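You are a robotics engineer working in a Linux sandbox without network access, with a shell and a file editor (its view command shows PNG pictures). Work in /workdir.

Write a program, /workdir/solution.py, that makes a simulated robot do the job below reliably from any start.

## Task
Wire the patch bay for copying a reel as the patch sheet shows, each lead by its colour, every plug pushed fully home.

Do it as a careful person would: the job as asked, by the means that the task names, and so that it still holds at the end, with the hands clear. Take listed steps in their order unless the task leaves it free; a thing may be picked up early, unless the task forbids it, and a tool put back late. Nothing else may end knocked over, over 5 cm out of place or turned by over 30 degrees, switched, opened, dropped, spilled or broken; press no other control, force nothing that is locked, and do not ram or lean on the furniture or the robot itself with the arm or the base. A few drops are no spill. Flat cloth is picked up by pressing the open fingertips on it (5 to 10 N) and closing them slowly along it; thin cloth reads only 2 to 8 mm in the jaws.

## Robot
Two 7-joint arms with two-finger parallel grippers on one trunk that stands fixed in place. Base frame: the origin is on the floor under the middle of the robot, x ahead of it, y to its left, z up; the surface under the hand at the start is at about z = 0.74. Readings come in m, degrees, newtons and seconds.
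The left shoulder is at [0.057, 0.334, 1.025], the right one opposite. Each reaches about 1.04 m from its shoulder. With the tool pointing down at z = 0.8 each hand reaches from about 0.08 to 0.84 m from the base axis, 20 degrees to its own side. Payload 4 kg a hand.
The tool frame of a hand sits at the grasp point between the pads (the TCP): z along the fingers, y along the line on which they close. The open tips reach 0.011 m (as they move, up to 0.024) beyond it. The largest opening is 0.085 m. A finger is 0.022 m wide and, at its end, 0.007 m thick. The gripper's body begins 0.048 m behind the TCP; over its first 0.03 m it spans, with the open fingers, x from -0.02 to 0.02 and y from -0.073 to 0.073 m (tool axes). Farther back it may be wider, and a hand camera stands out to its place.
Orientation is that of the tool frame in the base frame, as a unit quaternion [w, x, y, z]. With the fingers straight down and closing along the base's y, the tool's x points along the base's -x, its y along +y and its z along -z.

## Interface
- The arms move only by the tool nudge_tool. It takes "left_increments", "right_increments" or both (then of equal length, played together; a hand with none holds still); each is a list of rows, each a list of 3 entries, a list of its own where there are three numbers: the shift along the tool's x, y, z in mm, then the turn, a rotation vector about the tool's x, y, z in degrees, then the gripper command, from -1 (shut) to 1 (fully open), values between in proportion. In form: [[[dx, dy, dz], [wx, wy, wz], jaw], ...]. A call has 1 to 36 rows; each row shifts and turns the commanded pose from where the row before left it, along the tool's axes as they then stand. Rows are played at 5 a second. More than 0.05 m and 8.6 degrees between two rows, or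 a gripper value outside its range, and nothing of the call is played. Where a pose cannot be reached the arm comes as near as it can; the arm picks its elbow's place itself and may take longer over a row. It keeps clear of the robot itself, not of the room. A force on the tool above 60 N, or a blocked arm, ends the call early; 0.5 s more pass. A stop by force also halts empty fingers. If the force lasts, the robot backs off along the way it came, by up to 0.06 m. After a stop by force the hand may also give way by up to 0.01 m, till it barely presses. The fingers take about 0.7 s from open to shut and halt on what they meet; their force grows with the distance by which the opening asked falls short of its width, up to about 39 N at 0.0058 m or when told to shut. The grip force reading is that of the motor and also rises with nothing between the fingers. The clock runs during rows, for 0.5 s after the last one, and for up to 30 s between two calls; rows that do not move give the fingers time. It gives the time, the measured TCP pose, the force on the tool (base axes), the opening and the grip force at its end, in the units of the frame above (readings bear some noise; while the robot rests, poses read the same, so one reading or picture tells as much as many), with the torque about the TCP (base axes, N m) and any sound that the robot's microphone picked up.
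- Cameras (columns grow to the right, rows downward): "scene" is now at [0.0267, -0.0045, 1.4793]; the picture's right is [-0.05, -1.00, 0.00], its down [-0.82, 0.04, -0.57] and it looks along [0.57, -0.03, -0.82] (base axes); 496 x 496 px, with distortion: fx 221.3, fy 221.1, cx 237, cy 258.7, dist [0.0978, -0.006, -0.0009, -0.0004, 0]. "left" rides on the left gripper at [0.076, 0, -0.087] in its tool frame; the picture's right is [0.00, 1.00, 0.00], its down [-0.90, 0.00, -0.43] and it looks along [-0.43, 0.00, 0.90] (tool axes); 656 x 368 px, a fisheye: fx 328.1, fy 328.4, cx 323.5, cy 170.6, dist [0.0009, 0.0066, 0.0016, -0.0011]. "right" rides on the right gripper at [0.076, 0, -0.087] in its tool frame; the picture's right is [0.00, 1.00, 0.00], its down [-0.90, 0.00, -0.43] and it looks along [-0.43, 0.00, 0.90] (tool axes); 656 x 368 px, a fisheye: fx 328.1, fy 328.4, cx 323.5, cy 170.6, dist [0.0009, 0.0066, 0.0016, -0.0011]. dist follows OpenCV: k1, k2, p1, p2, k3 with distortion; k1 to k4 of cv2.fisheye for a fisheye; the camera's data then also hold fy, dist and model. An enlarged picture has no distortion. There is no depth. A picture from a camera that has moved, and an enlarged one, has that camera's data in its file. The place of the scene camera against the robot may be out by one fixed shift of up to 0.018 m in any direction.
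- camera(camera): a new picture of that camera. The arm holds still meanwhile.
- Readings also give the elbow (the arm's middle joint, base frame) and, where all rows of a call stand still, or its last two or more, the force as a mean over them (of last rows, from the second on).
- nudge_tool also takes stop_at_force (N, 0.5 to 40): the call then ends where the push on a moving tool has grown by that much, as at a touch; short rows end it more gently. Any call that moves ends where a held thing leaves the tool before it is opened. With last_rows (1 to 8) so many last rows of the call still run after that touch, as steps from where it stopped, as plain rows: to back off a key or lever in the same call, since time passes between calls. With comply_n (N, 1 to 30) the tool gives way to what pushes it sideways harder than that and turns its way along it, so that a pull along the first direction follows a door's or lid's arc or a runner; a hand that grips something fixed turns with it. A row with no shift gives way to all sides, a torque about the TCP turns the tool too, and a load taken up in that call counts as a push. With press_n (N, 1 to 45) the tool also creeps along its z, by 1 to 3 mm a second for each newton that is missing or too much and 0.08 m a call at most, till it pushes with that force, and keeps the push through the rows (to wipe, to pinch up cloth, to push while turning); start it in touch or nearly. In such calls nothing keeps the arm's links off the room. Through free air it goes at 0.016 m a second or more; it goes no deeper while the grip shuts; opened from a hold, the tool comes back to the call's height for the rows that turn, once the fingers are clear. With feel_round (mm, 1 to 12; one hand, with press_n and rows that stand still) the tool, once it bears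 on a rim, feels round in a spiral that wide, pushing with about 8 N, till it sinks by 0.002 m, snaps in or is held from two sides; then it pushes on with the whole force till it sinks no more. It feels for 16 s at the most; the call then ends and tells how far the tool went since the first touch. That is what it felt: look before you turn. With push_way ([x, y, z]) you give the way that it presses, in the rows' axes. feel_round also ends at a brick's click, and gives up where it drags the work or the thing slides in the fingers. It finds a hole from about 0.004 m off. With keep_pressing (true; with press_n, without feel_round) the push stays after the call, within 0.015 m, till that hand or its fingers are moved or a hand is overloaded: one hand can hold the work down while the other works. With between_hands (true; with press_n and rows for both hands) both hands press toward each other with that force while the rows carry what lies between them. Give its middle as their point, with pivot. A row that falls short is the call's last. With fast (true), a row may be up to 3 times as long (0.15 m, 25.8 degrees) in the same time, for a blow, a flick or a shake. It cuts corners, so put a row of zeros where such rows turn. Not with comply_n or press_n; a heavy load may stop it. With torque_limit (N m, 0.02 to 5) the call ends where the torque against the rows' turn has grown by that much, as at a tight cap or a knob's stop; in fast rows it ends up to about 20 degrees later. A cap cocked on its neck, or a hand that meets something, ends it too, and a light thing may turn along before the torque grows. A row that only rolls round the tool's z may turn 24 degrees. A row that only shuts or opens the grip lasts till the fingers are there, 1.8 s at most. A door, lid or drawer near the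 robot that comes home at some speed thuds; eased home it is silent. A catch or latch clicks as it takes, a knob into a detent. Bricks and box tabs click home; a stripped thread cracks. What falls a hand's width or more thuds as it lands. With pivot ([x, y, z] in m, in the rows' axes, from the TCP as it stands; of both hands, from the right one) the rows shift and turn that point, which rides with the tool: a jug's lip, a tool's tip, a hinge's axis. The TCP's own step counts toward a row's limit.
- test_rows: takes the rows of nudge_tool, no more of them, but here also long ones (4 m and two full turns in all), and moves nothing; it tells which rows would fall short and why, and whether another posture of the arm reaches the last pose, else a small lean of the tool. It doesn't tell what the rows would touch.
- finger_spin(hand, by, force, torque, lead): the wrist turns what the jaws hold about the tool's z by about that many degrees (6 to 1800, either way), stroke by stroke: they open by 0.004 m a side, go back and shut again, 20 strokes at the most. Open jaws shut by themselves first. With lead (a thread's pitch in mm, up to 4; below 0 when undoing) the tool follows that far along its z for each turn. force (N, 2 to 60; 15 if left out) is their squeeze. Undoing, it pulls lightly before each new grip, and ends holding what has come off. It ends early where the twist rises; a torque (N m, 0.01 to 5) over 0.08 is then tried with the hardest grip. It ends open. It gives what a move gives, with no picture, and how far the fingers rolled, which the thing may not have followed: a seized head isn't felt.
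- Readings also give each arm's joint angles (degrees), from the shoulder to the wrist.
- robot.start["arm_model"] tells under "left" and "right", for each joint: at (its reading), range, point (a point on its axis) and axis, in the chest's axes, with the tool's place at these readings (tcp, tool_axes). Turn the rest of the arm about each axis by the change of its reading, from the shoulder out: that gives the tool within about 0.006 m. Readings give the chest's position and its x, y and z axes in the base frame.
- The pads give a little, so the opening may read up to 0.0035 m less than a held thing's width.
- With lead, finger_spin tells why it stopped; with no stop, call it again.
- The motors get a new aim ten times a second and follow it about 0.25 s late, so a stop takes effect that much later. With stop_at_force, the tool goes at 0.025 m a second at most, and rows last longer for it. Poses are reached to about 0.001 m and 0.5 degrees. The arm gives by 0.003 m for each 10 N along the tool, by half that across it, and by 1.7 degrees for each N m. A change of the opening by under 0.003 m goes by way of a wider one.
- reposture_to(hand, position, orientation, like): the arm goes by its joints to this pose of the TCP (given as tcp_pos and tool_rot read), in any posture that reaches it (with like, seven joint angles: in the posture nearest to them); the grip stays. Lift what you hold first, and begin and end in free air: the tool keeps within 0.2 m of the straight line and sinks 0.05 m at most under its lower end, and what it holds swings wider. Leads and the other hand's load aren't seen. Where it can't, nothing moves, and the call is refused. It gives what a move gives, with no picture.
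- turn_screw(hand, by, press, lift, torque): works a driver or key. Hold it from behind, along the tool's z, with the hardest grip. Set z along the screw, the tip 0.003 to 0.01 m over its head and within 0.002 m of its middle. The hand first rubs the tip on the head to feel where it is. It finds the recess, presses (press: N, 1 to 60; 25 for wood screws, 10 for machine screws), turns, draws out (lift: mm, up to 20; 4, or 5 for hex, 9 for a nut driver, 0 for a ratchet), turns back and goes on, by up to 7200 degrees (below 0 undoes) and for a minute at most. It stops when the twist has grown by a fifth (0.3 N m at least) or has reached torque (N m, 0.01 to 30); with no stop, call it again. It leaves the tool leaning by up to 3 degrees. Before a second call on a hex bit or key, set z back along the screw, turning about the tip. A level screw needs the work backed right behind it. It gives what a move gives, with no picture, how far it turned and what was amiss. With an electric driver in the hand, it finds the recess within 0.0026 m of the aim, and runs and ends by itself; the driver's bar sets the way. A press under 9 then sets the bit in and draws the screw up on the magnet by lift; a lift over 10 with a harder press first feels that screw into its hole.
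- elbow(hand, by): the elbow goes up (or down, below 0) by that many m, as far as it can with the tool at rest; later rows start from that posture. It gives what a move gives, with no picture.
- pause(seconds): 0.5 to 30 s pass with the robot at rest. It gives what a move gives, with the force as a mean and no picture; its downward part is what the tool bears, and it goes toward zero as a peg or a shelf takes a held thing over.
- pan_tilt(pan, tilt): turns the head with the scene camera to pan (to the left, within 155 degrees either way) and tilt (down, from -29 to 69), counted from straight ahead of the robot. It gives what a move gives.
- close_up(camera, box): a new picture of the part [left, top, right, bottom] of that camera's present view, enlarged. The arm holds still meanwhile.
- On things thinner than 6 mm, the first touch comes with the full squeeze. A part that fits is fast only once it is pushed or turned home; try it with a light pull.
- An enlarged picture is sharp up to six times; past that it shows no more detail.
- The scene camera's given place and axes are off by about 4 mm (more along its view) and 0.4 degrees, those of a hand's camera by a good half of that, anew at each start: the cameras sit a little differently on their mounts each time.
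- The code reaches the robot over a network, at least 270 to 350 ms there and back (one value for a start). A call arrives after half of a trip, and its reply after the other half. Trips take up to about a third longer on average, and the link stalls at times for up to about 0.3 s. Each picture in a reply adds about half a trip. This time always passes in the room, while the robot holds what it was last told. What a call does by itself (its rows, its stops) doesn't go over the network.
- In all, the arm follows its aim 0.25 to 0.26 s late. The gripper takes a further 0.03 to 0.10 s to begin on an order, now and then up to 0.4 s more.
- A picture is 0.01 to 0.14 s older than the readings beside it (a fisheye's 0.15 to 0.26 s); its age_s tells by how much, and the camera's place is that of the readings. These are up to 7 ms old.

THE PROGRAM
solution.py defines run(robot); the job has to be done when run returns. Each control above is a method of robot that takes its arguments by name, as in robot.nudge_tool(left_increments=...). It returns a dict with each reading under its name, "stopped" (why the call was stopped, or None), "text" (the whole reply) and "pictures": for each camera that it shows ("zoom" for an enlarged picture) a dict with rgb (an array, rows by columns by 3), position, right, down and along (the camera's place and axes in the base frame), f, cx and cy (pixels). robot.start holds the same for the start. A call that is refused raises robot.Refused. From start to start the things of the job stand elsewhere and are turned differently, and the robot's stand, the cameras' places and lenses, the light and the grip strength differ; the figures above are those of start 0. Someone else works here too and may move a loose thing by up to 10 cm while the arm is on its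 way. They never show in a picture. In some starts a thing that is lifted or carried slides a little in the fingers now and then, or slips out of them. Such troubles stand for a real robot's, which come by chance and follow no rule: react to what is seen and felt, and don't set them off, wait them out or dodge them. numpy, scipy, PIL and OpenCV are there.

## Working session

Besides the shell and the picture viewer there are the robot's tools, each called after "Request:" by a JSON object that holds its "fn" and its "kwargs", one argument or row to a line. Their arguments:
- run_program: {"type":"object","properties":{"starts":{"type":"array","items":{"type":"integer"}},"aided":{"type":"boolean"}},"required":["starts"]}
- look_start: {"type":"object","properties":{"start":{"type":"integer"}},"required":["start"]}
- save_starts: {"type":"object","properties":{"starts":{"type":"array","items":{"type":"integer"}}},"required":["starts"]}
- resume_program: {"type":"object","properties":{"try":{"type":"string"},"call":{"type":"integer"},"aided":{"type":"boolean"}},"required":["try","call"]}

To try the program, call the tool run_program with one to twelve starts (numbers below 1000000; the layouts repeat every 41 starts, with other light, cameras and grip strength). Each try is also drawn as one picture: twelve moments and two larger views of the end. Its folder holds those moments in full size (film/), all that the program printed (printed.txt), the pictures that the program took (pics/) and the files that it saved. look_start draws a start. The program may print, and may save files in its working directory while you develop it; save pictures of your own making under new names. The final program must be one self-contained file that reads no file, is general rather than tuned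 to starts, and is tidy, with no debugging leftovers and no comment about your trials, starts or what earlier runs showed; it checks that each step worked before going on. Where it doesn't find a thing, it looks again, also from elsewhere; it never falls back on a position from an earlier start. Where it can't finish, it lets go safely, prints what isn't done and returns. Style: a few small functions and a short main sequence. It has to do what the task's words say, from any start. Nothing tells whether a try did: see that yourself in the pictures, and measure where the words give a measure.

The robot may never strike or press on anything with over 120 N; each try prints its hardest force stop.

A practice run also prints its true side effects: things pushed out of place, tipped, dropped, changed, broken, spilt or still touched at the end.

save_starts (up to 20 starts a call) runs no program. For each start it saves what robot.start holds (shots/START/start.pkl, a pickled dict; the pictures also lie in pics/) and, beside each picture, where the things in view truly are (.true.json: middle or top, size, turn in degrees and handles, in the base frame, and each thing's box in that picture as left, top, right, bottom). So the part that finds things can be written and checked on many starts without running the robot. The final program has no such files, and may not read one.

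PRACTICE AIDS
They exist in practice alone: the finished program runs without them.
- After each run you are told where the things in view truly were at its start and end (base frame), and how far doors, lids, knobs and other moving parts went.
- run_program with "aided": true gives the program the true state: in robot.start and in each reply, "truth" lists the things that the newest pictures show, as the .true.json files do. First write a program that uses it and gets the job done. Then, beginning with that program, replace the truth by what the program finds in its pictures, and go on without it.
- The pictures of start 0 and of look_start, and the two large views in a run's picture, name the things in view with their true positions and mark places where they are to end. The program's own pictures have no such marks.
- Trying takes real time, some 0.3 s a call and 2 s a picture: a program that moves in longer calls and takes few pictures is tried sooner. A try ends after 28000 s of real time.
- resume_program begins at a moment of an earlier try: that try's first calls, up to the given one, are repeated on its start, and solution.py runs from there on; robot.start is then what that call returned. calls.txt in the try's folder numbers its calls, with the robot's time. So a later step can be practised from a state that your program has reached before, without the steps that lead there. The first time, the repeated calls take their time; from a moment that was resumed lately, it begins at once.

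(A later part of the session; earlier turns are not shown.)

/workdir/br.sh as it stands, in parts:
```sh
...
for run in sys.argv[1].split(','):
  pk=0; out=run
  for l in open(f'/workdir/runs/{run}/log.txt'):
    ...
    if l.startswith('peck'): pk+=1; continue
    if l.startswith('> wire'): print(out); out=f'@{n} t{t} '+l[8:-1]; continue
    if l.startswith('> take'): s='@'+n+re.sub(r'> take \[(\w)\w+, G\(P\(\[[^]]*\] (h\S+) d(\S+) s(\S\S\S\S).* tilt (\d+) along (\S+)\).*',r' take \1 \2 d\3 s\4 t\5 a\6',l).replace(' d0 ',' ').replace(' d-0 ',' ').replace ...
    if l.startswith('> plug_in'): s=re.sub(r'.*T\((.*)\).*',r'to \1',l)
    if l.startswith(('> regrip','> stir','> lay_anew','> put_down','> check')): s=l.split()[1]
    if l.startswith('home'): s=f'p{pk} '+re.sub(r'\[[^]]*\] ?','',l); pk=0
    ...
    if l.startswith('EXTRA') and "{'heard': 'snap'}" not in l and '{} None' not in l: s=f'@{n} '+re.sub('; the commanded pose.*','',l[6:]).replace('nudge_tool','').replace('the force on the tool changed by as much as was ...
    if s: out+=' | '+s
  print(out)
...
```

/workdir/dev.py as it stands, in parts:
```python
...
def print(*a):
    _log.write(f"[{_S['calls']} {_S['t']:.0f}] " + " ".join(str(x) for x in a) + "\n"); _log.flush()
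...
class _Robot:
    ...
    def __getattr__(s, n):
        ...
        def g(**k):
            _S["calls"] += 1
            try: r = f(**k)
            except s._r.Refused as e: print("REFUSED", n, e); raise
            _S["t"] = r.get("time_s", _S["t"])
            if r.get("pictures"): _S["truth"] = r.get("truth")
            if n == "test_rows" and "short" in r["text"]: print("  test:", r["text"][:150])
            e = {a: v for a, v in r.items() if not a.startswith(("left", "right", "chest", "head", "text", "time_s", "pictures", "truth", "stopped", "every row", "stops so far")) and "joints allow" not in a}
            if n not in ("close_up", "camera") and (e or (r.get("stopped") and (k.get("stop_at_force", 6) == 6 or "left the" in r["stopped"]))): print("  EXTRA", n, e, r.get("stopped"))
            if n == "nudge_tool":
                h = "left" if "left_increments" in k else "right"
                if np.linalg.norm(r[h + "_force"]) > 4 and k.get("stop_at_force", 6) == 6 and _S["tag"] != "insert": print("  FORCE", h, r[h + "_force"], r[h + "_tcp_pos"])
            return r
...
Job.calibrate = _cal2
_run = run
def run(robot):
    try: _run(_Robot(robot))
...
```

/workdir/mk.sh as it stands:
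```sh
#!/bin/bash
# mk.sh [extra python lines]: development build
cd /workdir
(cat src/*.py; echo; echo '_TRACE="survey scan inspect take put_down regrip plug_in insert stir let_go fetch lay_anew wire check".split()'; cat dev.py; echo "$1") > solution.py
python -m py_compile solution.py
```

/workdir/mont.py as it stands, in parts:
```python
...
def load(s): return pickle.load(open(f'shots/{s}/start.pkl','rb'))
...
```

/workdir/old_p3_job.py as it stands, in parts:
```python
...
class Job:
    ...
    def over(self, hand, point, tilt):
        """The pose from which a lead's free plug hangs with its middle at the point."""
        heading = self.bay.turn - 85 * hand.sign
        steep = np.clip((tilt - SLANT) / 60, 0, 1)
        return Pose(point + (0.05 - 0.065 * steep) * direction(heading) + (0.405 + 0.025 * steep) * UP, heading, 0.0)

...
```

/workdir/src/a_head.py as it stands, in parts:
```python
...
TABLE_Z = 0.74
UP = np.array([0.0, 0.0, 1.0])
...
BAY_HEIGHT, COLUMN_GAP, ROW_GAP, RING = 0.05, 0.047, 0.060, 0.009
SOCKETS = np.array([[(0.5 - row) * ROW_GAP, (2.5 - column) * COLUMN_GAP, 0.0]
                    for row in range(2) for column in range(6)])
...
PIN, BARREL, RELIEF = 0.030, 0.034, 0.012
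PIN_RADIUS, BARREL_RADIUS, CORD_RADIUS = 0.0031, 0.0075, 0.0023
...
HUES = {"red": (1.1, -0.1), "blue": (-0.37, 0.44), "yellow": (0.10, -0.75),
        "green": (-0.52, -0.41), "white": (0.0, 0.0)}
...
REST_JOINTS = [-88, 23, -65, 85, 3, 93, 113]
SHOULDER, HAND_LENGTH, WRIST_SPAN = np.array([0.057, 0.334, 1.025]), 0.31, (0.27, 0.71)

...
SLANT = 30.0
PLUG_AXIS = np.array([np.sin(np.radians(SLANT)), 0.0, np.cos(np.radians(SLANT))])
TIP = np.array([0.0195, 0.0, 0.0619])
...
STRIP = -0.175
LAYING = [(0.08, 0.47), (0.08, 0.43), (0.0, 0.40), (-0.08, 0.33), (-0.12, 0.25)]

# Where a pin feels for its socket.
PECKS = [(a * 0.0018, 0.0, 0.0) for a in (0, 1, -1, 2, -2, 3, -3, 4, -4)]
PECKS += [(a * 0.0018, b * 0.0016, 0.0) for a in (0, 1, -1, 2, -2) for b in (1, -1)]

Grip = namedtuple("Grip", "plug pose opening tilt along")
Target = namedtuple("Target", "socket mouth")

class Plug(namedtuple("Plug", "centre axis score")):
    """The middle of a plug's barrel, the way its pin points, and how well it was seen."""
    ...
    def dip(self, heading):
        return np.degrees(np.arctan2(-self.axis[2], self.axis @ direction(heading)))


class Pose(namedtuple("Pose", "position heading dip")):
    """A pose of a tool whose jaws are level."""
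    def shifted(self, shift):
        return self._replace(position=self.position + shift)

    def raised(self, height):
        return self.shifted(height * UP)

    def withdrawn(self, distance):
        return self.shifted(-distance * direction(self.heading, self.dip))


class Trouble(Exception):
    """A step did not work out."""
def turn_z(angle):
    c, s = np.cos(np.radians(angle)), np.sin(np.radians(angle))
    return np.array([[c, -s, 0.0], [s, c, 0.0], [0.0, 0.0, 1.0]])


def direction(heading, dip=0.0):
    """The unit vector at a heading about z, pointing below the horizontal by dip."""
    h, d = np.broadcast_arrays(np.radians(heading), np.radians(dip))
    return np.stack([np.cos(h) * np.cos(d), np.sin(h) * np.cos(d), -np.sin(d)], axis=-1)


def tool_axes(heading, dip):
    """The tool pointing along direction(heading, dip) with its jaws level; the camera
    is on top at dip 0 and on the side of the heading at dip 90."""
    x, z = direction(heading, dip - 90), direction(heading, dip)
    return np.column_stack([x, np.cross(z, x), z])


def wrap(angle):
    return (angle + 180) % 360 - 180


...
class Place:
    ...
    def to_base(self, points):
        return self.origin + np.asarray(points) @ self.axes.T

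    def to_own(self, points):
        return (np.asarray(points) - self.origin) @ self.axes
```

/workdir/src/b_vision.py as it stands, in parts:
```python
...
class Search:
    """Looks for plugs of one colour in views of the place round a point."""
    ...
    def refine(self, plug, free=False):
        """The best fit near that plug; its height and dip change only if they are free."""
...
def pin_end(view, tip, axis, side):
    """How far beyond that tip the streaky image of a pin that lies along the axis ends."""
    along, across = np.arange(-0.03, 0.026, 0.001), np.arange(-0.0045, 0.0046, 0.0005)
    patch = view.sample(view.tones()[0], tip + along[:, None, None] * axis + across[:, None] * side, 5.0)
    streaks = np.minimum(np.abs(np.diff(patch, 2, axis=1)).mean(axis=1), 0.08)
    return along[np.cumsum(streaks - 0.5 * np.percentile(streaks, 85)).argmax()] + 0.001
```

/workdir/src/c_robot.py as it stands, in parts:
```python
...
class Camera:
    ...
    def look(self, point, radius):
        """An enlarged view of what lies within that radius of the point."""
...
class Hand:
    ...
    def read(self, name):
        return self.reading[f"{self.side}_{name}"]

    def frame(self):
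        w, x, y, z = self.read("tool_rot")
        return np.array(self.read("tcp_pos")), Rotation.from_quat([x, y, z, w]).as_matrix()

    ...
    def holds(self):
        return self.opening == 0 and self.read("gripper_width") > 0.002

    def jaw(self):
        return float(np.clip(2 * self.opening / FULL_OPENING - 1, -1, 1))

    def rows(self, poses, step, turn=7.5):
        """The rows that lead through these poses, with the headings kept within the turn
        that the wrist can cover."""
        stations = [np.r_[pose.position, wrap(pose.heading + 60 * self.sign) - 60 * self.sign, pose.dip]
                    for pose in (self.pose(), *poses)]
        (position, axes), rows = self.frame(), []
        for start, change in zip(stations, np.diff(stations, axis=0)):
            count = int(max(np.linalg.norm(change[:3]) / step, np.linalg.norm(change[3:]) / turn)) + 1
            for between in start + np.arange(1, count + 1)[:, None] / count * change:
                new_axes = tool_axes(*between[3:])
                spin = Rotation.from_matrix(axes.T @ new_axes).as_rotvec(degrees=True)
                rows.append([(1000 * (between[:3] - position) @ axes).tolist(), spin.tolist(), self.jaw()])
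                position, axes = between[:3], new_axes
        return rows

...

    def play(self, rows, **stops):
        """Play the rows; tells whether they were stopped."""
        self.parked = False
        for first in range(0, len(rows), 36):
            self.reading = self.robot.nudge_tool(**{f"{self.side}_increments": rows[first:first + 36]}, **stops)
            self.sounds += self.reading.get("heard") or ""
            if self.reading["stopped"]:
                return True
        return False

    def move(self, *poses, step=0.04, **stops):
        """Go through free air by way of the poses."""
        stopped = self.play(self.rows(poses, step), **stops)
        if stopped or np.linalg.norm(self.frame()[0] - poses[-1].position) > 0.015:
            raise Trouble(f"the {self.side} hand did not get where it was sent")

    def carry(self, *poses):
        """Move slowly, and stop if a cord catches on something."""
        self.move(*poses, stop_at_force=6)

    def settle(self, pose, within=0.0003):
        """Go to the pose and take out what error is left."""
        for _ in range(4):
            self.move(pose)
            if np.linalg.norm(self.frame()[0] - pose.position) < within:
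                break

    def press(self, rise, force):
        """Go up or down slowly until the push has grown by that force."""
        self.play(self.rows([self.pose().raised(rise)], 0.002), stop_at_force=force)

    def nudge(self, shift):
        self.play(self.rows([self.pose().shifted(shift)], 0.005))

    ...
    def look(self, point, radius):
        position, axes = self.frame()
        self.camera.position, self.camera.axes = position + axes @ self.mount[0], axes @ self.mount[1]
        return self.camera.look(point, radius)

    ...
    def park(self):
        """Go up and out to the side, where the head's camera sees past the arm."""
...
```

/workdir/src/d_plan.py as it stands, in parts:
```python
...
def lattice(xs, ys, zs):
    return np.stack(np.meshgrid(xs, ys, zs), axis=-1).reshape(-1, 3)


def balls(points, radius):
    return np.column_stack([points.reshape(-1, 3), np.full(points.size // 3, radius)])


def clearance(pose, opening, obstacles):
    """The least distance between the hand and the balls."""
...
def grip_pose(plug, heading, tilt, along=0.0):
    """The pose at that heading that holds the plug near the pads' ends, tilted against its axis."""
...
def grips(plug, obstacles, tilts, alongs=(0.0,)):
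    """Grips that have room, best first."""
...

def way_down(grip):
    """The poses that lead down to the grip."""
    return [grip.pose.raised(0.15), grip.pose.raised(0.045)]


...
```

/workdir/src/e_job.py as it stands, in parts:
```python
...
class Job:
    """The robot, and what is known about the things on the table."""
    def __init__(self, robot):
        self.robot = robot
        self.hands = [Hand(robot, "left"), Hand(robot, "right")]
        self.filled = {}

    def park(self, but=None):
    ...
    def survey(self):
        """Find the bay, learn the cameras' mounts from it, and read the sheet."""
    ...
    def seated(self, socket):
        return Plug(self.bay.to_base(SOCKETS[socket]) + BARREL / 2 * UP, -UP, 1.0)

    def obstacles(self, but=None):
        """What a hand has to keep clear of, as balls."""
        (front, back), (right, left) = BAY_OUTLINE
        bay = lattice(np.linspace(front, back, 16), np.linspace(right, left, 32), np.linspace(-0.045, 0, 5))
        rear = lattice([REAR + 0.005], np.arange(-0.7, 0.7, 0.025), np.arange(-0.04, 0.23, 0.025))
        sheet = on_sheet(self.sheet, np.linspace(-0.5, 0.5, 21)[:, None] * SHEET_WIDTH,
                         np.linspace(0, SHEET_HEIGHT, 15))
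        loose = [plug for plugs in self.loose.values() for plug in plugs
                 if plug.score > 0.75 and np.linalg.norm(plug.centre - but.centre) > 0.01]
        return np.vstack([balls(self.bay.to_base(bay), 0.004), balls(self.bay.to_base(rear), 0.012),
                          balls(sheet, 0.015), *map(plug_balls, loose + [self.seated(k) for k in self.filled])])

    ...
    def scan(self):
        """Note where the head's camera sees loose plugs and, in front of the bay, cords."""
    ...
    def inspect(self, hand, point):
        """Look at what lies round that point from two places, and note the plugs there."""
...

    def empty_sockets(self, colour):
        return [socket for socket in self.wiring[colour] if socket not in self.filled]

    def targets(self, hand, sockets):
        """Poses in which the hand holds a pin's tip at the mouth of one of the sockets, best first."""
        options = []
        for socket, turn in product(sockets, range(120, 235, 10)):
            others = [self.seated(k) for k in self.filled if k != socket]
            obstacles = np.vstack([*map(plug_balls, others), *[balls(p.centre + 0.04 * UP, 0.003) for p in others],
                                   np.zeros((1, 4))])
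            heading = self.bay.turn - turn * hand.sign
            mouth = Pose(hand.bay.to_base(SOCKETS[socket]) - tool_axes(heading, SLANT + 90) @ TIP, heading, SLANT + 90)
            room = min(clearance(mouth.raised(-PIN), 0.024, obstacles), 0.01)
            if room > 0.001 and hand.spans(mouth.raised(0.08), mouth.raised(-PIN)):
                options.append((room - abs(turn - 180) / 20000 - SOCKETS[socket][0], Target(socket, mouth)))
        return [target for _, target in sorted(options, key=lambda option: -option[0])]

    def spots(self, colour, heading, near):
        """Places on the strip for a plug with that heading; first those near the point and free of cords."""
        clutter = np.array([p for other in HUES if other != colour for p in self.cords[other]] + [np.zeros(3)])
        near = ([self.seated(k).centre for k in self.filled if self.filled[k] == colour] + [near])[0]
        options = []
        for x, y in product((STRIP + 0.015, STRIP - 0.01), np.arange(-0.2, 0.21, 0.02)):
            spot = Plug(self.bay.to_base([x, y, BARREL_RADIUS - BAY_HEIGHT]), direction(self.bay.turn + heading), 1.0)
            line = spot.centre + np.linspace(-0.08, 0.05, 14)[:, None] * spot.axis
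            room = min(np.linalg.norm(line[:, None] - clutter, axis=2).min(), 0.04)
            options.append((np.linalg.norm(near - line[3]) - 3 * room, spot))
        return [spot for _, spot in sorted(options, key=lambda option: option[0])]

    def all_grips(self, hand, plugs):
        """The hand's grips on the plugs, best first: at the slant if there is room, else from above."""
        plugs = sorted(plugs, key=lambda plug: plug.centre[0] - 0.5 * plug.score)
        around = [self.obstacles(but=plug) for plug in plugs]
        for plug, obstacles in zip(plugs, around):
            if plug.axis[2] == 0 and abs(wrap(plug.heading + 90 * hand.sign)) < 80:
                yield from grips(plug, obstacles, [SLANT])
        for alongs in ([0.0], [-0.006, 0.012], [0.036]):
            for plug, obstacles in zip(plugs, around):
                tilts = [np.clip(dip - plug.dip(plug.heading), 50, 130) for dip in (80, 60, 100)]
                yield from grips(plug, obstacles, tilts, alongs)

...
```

View /workdir/v/a.png

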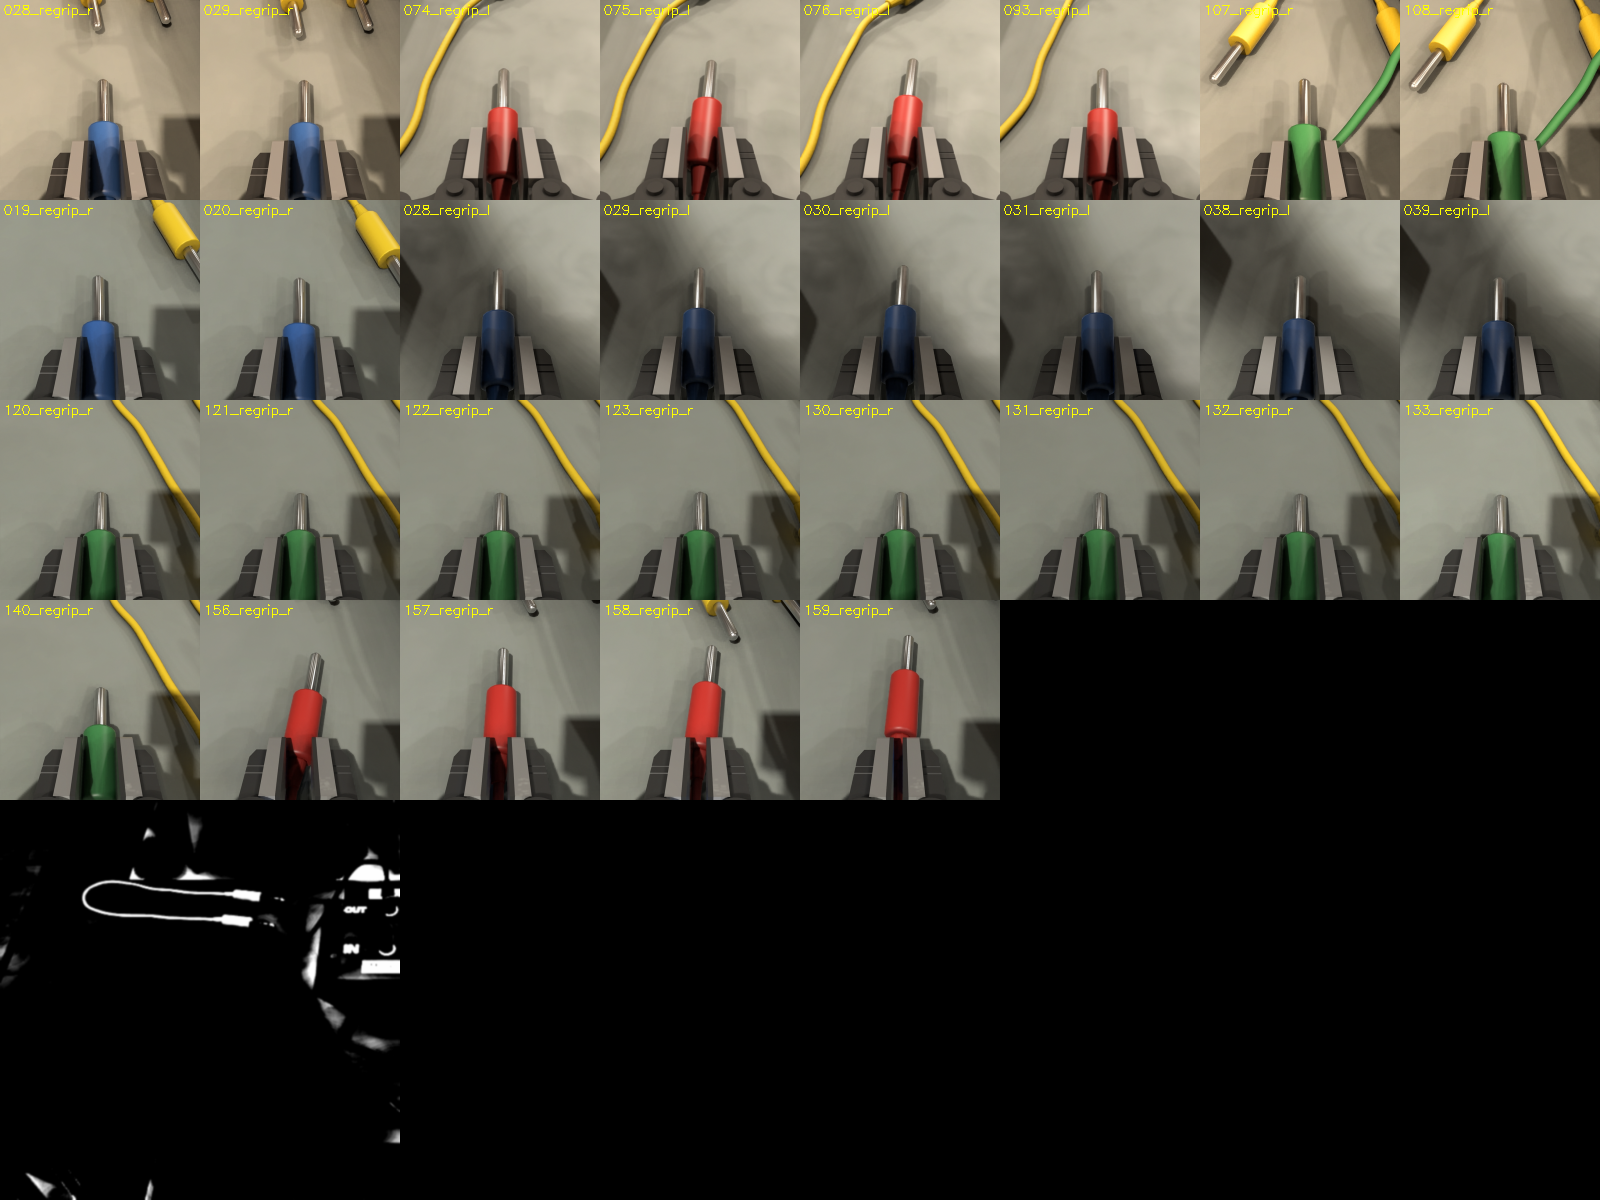

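```bash
cd /workdir; python - <<'E'
import json,numpy as np
R=[]
for s in range(40):
    T=json.load(open(f'shots/{s}/pics/000_scene.true.json'))['things']
    P=np.array([t['centre'] for t in T if t['name']=='jack plug'])
    if len(P)!=10: print(s,len(P)); continue
    d=np.hypot(P[:,0]-0.057,np.abs(P[:,1])-0.334).reshape(5,2).min(1)
    R.append((round(d.max(),3),s))
print(sorted(R)[-8:])
E
python - <<'E'
s=open('/workdir/src/a_head.py').read()
s=s.replace("0.31, (0.27, 0.71)","0.31, (0.27, 0.732)")
s=s.replace('''
Grip = namedtuple''','''
# The ways in which a pin sweeps cords off its socket, from straight out of the bay's row.
SWEEPS = [0, 35, -35, 0, 45, -45, 20, -20]

Grip = namedtuple''')
open('/workdir/src/a_head.py','w').write(s)

s=open('/workdir/src/b_vision.py').read()
s=s.replace("np.arange(-0.0045, 0.0046, 0.0005)","np.arange(-0.007, 0.0071, 0.0005)").replace("mean(axis=1), 0.08)","mean(axis=1), 0.05)")
open('/workdir/src/b_vision.py','w').write(s)

s=open('/workdir/src/c_robot.py').read()
a=s.index("    def rows(self"); b=s.index("    def play(self")
s=s[:a]+'''    def between(self, poses, step, turn):
        """Poses at most that far apart on the way from the first of these through the others,
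        with the headings kept within the turn that the wrist can cover."""
        stations = [np.r_[pose.position, wrap(pose.heading + 60 * self.sign) - 60 * self.sign, pose.dip] for pose in poses]
        for start, change in zip(stations, np.diff(stations, axis=0)):
            count = int(max(np.linalg.norm(change[:3]) / step, np.linalg.norm(change[3:]) / turn)) + 1
            for station in start + np.arange(1, count + 1)[:, None] / count * change:
                yield Pose(station[:3], *station[3:])

    def rows(self, poses, step, turn=7.5):
        (position, axes), rows = self.frame(), []
        for pose in self.between([self.pose(), *poses], step, turn):
            new_axes = tool_axes(pose.heading, pose.dip)
            spin = Rotation.from_matrix(axes.T @ new_axes).as_rotvec(degrees=True)
            rows.append([(1000 * (pose.position - position) @ axes).tolist(), spin.tolist(), self.jaw()])
            position, axes = pose.position, new_axes
        return rows

    def spans(self, *poses):
        """Whether, all along the way, the wrist is neither too near to the shoulder nor too far from it."""
        shoulder = SHOULDER * [1, self.sign, 1]
        return all(WRIST_SPAN[0] < np.linalg.norm(pose.withdrawn(HAND_LENGTH).position - shoulder) < WRIST_SPAN[1]
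                   for pose in (poses[0], *self.between(poses, 0.1, 20)))

    def reaches(self, *poses):
        rows = {f"{self.side}_increments": self.rows(poses, 0.3, 70)}
        return self.spans(*poses) and "short" not in self.robot.test_rows(**rows)["text"]

'''+s[b:]
a=s.index("    def settle(self"); b=s.index("    def press(self")
s=s[:a]+'''    def settle(self, pose):
        """Go to a pose near by and take out what error is left."""
        for _ in range(3):
            self.play(self.rows([pose], 0.02))
            if np.linalg.norm((self.frame()[0] - pose.position) * [1, 1, 0.5]) < 0.0005:
                break

'''+s[b:]
open('/workdir/src/c_robot.py','w').write(s)

s=open('/workdir/src/d_plan.py').read()
s=s[:s.index("def way_down(")]+'''def over(pose):
    """A pose well above this one, and nearer to the robot if this one is far off."""
    return pose.shifted([min(0.68 - pose.position[0], 0.0), 0.0, 0.15])


def way_to_spot(start, spot, tilt, along=0.0):
    """The poses that bring a held plug out in front of the bay and draw its cord straight to the spot."""
    down = grip_pose(spot, spot.heading, tilt, along)
    up = start.raised(max(TABLE_Z + 0.09 - start.position[2], 0.03))
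    out = up._replace(position=np.r_[down.position[0], up.position[1:]])
    return [up, out, down.shifted(-0.04 * spot.axis).raised(0.04), down.raised(0.012)]
'''
open('/workdir/src/d_plan.py','w').write(s)

s=open('/workdir/src/e_job.py').read()
s=s.replace('''        self.filled = {}
''','''        self.filled, self.setbacks = {}, dict.fromkeys(HUES, 0)
''',1)
s=s.replace('''        bay = lattice(np.linspace(front, back, 16), np.linspace(right, left, 32), np.linspace(-0.045, 0, 5))
''','''        bay = lattice(np.linspace(front + 0.004, back - 0.004, 16), np.linspace(right + 0.004, left - 0.004, 32),
                      np.linspace(-0.044, -0.004, 5))
''')
s=s[:s.index("    def empty_sockets(")]+'''    def empty_sockets(self, colour):
        return [socket for socket in self.wiring[colour] if socket not in self.filled]

    def anchor(self, colour):
        """The socket that holds one plug of that lead, or None."""
        return next((socket for socket in self.wiring[colour] if socket in self.filled), None)

    def targets(self, hand, sockets):
        """For each socket, the near row's first, the best poses that hold a pin's tip at its mouth."""
        found = []
        for socket in sorted(sockets, reverse=True):
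            others = [self.seated(k) for k in self.filled if k != socket]
            obstacles = np.vstack([*map(plug_balls, others), *[balls(p.centre + 0.04 * UP, 0.003) for p in others],
                                   np.zeros((1, 4))])
            options = []
            for turn in range(120, 235, 10):
                heading = self.bay.turn - turn * hand.sign
                mouth = Pose(hand.bay.to_base(SOCKETS[socket]) - tool_axes(heading, SLANT + 90) @ TIP, heading, SLANT + 90)
                room = min(clearance(mouth.raised(-PIN), 0.024, obstacles), 0.01)
                if room > 0.001 and hand.spans(mouth.raised(0.09), mouth.raised(-PIN)):
                    options.append((abs(turn - 180) / 20000 - room, Target(socket, mouth)))
            found += [target for _, target in sorted(options, key=lambda option: option[0])[:3:2]]
        return found

    def spots(self, hand, colour, point, heading=None):
        """Places on the strip at which the hand can lay down a plug that comes from the point, best
        first: free of other leads, and so far on that its own cord trails straight behind it."""
        anchor, ahead = self.anchor(colour), -hand.sign * (heading is None)
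        clutter = np.array([p for other in HUES if other != colour for p in self.cords[other]] + [np.zeros(3)])
        ideal = self.bay.to_own(point)[1] + 0.05 * ahead if anchor is None else SOCKETS[anchor][1] + 0.24 * ahead
        options = []
        for x, y in product((STRIP + 0.015, STRIP - 0.005), np.arange(-0.34, 0.35, 0.02)):
            spot = Plug(self.bay.to_base([x, y, BARREL_RADIUS - BAY_HEIGHT]),
                        direction(self.bay.turn + (heading or 87 * ahead)), 1.0)
            line = spot.centre + np.linspace(-0.08, 0.05, 14)[:, None] * spot.axis
            room = min(np.linalg.norm(line[:, None] - clutter, axis=2).min(), 0.03)
            within = abs(y) < 0.21 if anchor is None else np.hypot(x - SOCKETS[anchor][0], y - SOCKETS[anchor][1]) < 0.3
            if within and hand.spans(grip_pose(spot, spot.heading, 80).raised(0.05)):
                options.append((abs(y - ideal) - 5 * room + 0.1 * abs(x), spot))
        return [spot for _, spot in sorted(options, key=lambda option: option[0])]

    def all_grips(self, hand, plugs):
        """The hand's grips on the plugs, best first: at the slant if there is room, else from above."""
        plugs = sorted(plugs, key=lambda plug: plug.centre[0] - 0.5 * plug.score)
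        around = [self.obstacles(but=plug) for plug in plugs]
        for plug, obstacles in zip(plugs, around):
            if plug.axis[2] == 0 and abs(wrap(plug.heading + 90 * hand.sign)) < 80:
                yield from grips(plug, obstacles, [SLANT])
        for alongs in ([0.0], [-0.006, 0.012], [0.036]):
            for plug, obstacles in zip(plugs, around):
                tilts = [np.clip(dip - plug.dip(plug.heading), 50, 130) for dip in (80, 90, 60, 105)]
                yield from grips(plug, obstacles, tilts, alongs)

    def way_to_socket(self, hand, start, target, colour):
        """The poses that stand a held plug upright and bring it over its socket. If the lead's
        other plug is loose, they first lift that off the table and lay it down on the strip."""
        anchor, y = self.anchor(colour), SOCKETS[target.socket][1]
        y, stations = (y, LAYING) if anchor is None else ((y + SOCKETS[anchor][1]) / 2, [(0.0, 0.2)])
        for nearer in np.arange(0.0, 0.25, 0.04):
            way = [Pose(self.bay.to_base([STRIP, y + (aside + nearer) * hand.sign, height - BAY_HEIGHT]),
                        self.bay.turn - 85 * hand.sign, SLANT) for aside, height in stations]
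            way += [target.mouth._replace(position=way[-1].position), target.mouth.raised(0.075)]
            if hand.spans(*way):
                break
        lifted = way[0].shifted([0.0, start.position[1] - way[0].position[1], 0.0])
        return [over(start), lifted, *way] if anchor is None else [start.raised(0.1), *way]

    def plan(self, hand, colour, plugs):
        """A grip on one of the plugs, a spot to put it down at unless it is gripped at the slant,
        and a target for it unless the hand can only move it; None if there is no such way."""
        targets = self.targets(hand, self.empty_sockets(colour))
        options = [grip for grip in self.all_grips(hand, plugs) if hand.spans(over(grip.pose), grip.pose)][:8]
        options = [grip for grip in options if hand.reaches(over(grip.pose), grip.pose)]
        for grip in [grip for grip in options if grip.along < BARREL / 2][:3]:
            ways = [(None, [grip.pose])] if grip.tilt == SLANT else [
                (spot, [grip.pose, *way_to_spot(grip.pose, spot, grip.tilt, grip.along), grip_pose(spot, spot.heading, SLANT)])
                for spot in self.spots(hand, colour, grip.plug.centre)[:7:6]]
            for target, (spot, way) in product(targets, ways):
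                if hand.reaches(*way, *self.way_to_socket(hand, way[-1], target, colour), target.mouth.raised(-PIN)):
                    return grip, spot, target
        for grip, spot in product(options, self.spots(hand, colour, self.bay.origin, 180)[:7:6]):
            if hand.reaches(grip.pose, *way_to_spot(grip.pose, spot, max(grip.tilt, 80), grip.along)):
                return grip, spot, None
        return None

    def hands_for(self, plug, colour):
        """The hands that reach the plug, the better suited one first."""
        def merit(hand):
            anchor = self.anchor(colour)
            side = plug.centre[1] if anchor is None else self.seated(anchor).centre[1]
            lies_well = abs(wrap(plug.heading + 90 * hand.sign)) < 45
            return bool(self.targets(hand, self.empty_sockets(colour))), lies_well, hand.sign * side

        able = [hand for hand in self.hands
                if any(hand.spans(grip_pose(plug, plug.heading, tilt)) for tilt in (60, 80, 105))]
        return sorted(able, key=merit, reverse=True)

    def search(self, colour):
        """Look over the table with the hands' cameras until a plug of that colour shows."""
        for hand, (x, y) in product(self.hands, SEARCH_PLACES):
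            if self.inspect(hand, self.bay.to_base([x, y * hand.sign, -BAY_HEIGHT]))[colour]:
                return

    def find(self, colour):
        """A hand and its plan for a loose plug of that colour, or None."""
        if self.setbacks[colour] >= 3 and self.anchor(colour) is None and len(self.loose[colour]) < 2:
            self.search(colour)
        for rough in self.loose[colour][:3]:
            for hand in self.hands_for(rough, colour):
                plugs = self.inspect(hand, rough.centre)[colour][:2]
                if not plugs:
                    break
                plan = self.plan(hand, colour, plugs)
                if plan:
                    return hand, *plan
        return None

    def take(self, hand, grip, colour):
        """Go down to the plug, see that it is still there, and grip it."""
        hand.opening = grip.opening + 0.015
        hand.move(over(grip.pose), grip.pose.raised(0.045))
        now = Search([hand.look(grip.plug.centre, 0.05)], colour, grip.plug.centre).refine(grip.plug)
        print("  relook", round(now.score, 2), 1000 * (now.centre - grip.plug.centre), wrap(now.heading - grip.plug.heading))
        if now.score < 0.5 or np.linalg.norm(now.centre - grip.plug.centre) > 0.005:
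            raise Trouble(f"the {colour} plug has moved")
        hand.opening = grip.opening
        hand.settle(grip.pose.raised(0.018))
        hand.press(-0.021 if grip.plug.axis[2] == 0 else -0.019, 3)
        self.close(hand, 0.004 if grip.along > BARREL / 2 else 0.012)

    def close(self, hand, least=0.012):
        if not least < hand.grip(0.0) < 0.0165:
            hand.grip(0.026)
            raise Trouble(f"the {hand.side} hand has no clean grip on the plug")

    def put_down(self, hand, spot, tilt, along=0.0):
        """Lay the held plug down at the spot."""
        hand.carry(*way_to_spot(hand.pose(), spot, tilt, along))
        hand.press(-0.016, 3)

    def regrip(self, hand, spot):
        """Tilt the hand to the slant with the plug lying loose between the pads, and grip again."""
        hand.grip(0.019)
        tilts = np.linspace(hand.pose().dip, SLANT, 5)
        slanted = [grip_pose(spot, spot.heading, tilt, 0.002).raised(0.0015) for tilt in tilts]
        hand.play(hand.rows(slanted, 0.02))
        hand.settle(slanted[-1])
        hand.press(-0.005, 3)
        self.close(hand)

    def check_hold(self, hand):
        """See that the pin stands out of the pads by about the right length."""
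        position, axes = hand.frame()
        tip, axis = position + axes @ TIP, axes @ PLUG_AXIS
        excess = pin_end(hand.look(tip - 0.012 * axis, 0.05), tip, axis, axes[:, 1])
        print("NOTE excess", round(1000 * excess), hand.read("gripper_width"))
        if abs(excess) > 0.0085:
            hand.grip(0.026)
            raise Trouble("the plug does not lie well between the pads")

    def touch(self, hand, mouth, offset, above, below):
        """Lower the pin beside the socket's middle until it meets something; gives its height there."""
        hand.settle(mouth.raised(above).shifted(turn_z(mouth.heading) @ offset))
        hand.press(-above - below, 8)
        print("peck", offset, round(1000 * (hand.frame()[0][2] - mouth.position[2]), 1), hand.read("force"))
        return hand.frame()[0][2] - mouth.position[2]

    def sweep(self, hand, mouth, socket, angle):
        """Push what cords lie on the socket out over the bay's edge with the pin."""
        way, length = (direction(angle), 0.055) if socket < 6 else (-direction(angle), 0.085)
        low, way = mouth.raised(0.002), self.bay.axes @ way
        with suppress(Trouble):
            hand.carry(low.shifted(-0.012 * way).raised(0.012), low.shifted(-0.012 * way), low.shifted(length * way))
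        hand.move(low.raised(0.002), step=0.01)

    def find_socket(self, hand, mouth):
        """Peck round the socket until the pin sinks into it."""
        for offset in PECKS:
            hand.nudge(0.004 * UP)
            if self.touch(hand, mouth, offset, 0.004, 0.012) < -0.0065:
                return
            mouth = mouth.raised(min(hand.frame()[0][2] - mouth.position[2], 0.0))
        raise Trouble("the pin does not find its socket")

    def snaps(self, hand):
        """Push the plug down in steps, giving way sideways; tells whether it snapped home."""
        hand.press(-0.012, 9)
        for _ in range(10):
            force = np.array(hand.read("force"))
            if force[2] > (16 if "snap" in hand.sounds else 27):
                break
            hand.nudge(np.r_[0.00015 * force[:2], -0.004])
            print("  push", round(1000 * (hand.frame()[0][2] - self.bay.origin[2]), 1), hand.read("force"), hand.sounds)
        print("home", round(1000 * (hand.frame()[0][2] - self.bay.origin[2]), 1), hand.read("force"), hand.sounds)
        hand.nudge(0.00025 * max(hand.read("force")[2], 0) * UP)
        return "snap" in hand.sounds

    def insert(self, hand, target):
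        """Push the held plug home. If it stops short, grip it afresh, or clear the cords away."""
        mouth = target.mouth
        for angle in [None, *SWEEPS]:
            hand.sounds, surface = "", mouth.raised(self.touch(hand, mouth, (0.0, 0.007, 0.0), 0.016, 0.018))
            if abs(surface.position[2] - mouth.position[2]) > 0.015 or not hand.holds():
                raise Trouble("the plug has slid in the jaws")
            hand.look(hand.frame()[0] - 0.04 * UP, 0.07)
            if angle is not None:
                self.sweep(hand, surface, target.socket, angle)
            self.find_socket(hand, surface)
            if self.snaps(hand):
                return
            short = np.clip(hand.frame()[0][2] - surface.position[2] + PIN, 0.003, 0.02)
            hand.grip(0.021)
            hand.settle(mouth.raised(short + 0.002 - PIN))
            self.close(hand)
            if angle is None and self.snaps(hand):
                return
            hand.press(mouth.position[2] + 0.016 - hand.frame()[0][2], 25)
        raise Trouble("the plug does not go home")

    def plug_in(self, hand, target, colour):
        """Carry the held plug to its socket and push it home, or else put it down again."""
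        *way, last = self.way_to_socket(hand, hand.pose(), target, colour)
        try:
            hand.move(*way, step=0.016)
            hand.carry(last, target.mouth.raised(0.02))
            self.insert(hand, target)
        except Trouble:
            if hand.holds():
                hand.press(0.04, 25)
                self.put_down(hand, self.spots(hand, colour, target.mouth.position - [0, 0.15 * hand.sign, 0])[0], 45)
            raise
        self.filled[target.socket] = colour

    def let_go(self, hand):
        hand.grip(0.026)
        pose = hand.pose()
        with suppress(Trouble):
            hand.move(pose.withdrawn(0.09) if pose.dip > 60 else pose.raised(0.1), step=0.025)

    def fetch(self, colour, hand, grip, spot, target):
        """Bring a loose plug into its socket, or at least to a better place."""
        try:
            self.take(hand, grip, colour)
            if spot:
                self.put_down(hand, spot, grip.tilt if target else max(grip.tilt, 80), grip.along)
            if not target:
                raise Trouble(f"the {colour} plug had to be moved first")
            if spot:
                self.regrip(hand, spot)
            if spot or self.anchor(colour) is not None:
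                self.check_hold(hand)
            self.plug_in(hand, target, colour)
        finally:
            self.let_go(hand)

    def lay_anew(self, colour):
        """Draw out the one plug of a lead that is in, lay the other one down by it, and plug it in again."""
        socket = self.anchor(colour)
        self.park()
        hands = sorted(self.hands, key=lambda hand: -hand.sign * self.seated(socket).centre[1])
        options = [(hand, target) for hand in hands for target in self.targets(hand, [socket])]
        if not options:
            raise Trouble(f"no hand reaches socket {socket}")
        hand, target = options[0]
        hand.opening, home = 0.026, target.mouth.raised(-PIN)
        try:
            hand.move(home.withdrawn(0.08).raised(0.12), home.withdrawn(0.08))
            hand.carry(home)
            self.close(hand)
            del self.filled[socket]
            hand.press(PIN + 0.01, 35)
            hand.carry(*self.way_to_socket(hand, hand.pose(), target, colour)[:2])
            self.plug_in(hand, target, colour)
        finally:
            self.let_go(hand)

    def next_lead(self):
        """The unfinished lead to go on with: one that is half done, else the one that lies nearest;
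        after some setbacks the others come first."""
        def rank(colour):
            nearest = min([plug.centre[0] for plug in self.loose[colour][:2]] + [9])
            return self.setbacks[colour] // 5, self.anchor(colour) is None, colour == "white", nearest

        self.scan()
        return min((colour for colour in HUES if self.empty_sockets(colour) and self.setbacks[colour] < PATIENCE),
                   key=rank, default=None)

    def advance(self, colour):
        """Get one more plug of that lead in."""
        half_done = self.anchor(colour) is not None
        plan = None if half_done and self.setbacks[colour] % 5 == 3 else self.find(colour)
        if plan:
            self.fetch(colour, *plan)
        elif half_done:
            self.setbacks[colour] += 1
            self.lay_anew(colour)
        else:
            self.setbacks[colour] += 4
            raise Trouble(f"no {colour} plug can be found that a hand can grip")


def run(robot):
    job = Job(robot)
    job.survey()
    while colour := job.next_lead():
        try:
            job.advance(colour)
        except Trouble as trouble:
            print("Not done:", trouble)
            job.setbacks[colour] += 1
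    print("FILLED", len(job.filled))
'''
open('/workdir/src/e_job.py','w').write(s)
s=open('/workdir/src/a_head.py').read()
s=s.replace('''
# Where a pin feels''','''
# Where, from the bay, a hand looks for lost plugs, and how many setbacks a lead may have.
SEARCH_PLACES = [(x, y) for y in (0.3, 0.18, 0.42, 0.06) for x in (-0.17, -0.05, 0.07)]
PATIENCE = 15

# Where a pin feels''')
open('/workdir/src/a_head.py','w').write(s)
m=open('/workdir/mk.sh').read()
import re
m=re.sub(r'_TRACE="[^"]*"','_TRACE="survey scan inspect search take put_down regrip check_hold plug_in insert sweep lay_anew advance check"',m)
open('/workdir/mk.sh','w').write(m)
b=open('/workdir/br.sh').read()
b=b.replace("""    if l.startswith('> wire'): print(out); out=f'@{n} t{t} '+l[8:-1]; continue""","""    if l.startswith('> advance'):
        c=l[11:-1]
        if c!=cur: print(out); out=f'@{n} t{t} '+c; cur=c
        continue""").replace("pk=0; out=run","pk=0; out=run; cur=None").replace("'> stir'","'> sweep','> search'").replace("'> check'","'> check '").replace("'> put_down',","").replace("l[:100]","l.replace('Not done: ','!! ')[:100]")
b=b.replace("    if s: out","    if l.startswith('NOTE'): s=l[5:]\n    if s: out")
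open('/workdir/br.sh','w').write(b)
d=open('/workdir/dev.py').read()
d=d.replace('''_run = run
''','''_next = Job.next_lead
def _next2(s):
    c = _next(s)
    return c if _S["t"] < _S.get("limit", 1e9) else None
Job.next_lead = _next2
_run = run
''').replace('''_S["tag"] != "insert"''','''_S["tag"] not in ("insert", "sweep")''')
open('/workdir/dev.py','w').write(d)
E
cd /workdir; python t3.py; ./mk.sh '_S["limit"]=1400'
```

```text
[(np.float64(0.696), 13), (np.float64(0.701), 19), (np.float64(0.702), 25), (np.float64(0.703), 5), (np.float64(0.706), 23), (np.float64(0.714), 35), (np.float64(0.727), 27), (np.float64(0.734), 36)]
-2|-3 -5|-6 -1|-2 8|23 -5|-6 -5|-5 25|-1 0|0 -21|24 -2|-2 -17|-29 -2|-3 -2|-5 0|25 20|-3 0|-5 0|0 -2|1 -3|-3 1|24 -9|-9 0|-3 6|26 -4|-8 -3|-3 -25|24 -7|-8 25|-3 -3|-2 -5|-5 -2|-3 -2|-2 25|1 -2|-2 -14|-16 -17|-20 1|1 3|4 0|0 0|1 4|3 3|3 1|26 4|2 5|2 4|4 1|2 1|1 25|2 2|1 3|1 3|0 2|2 20|4 25|12 3|26 56
```

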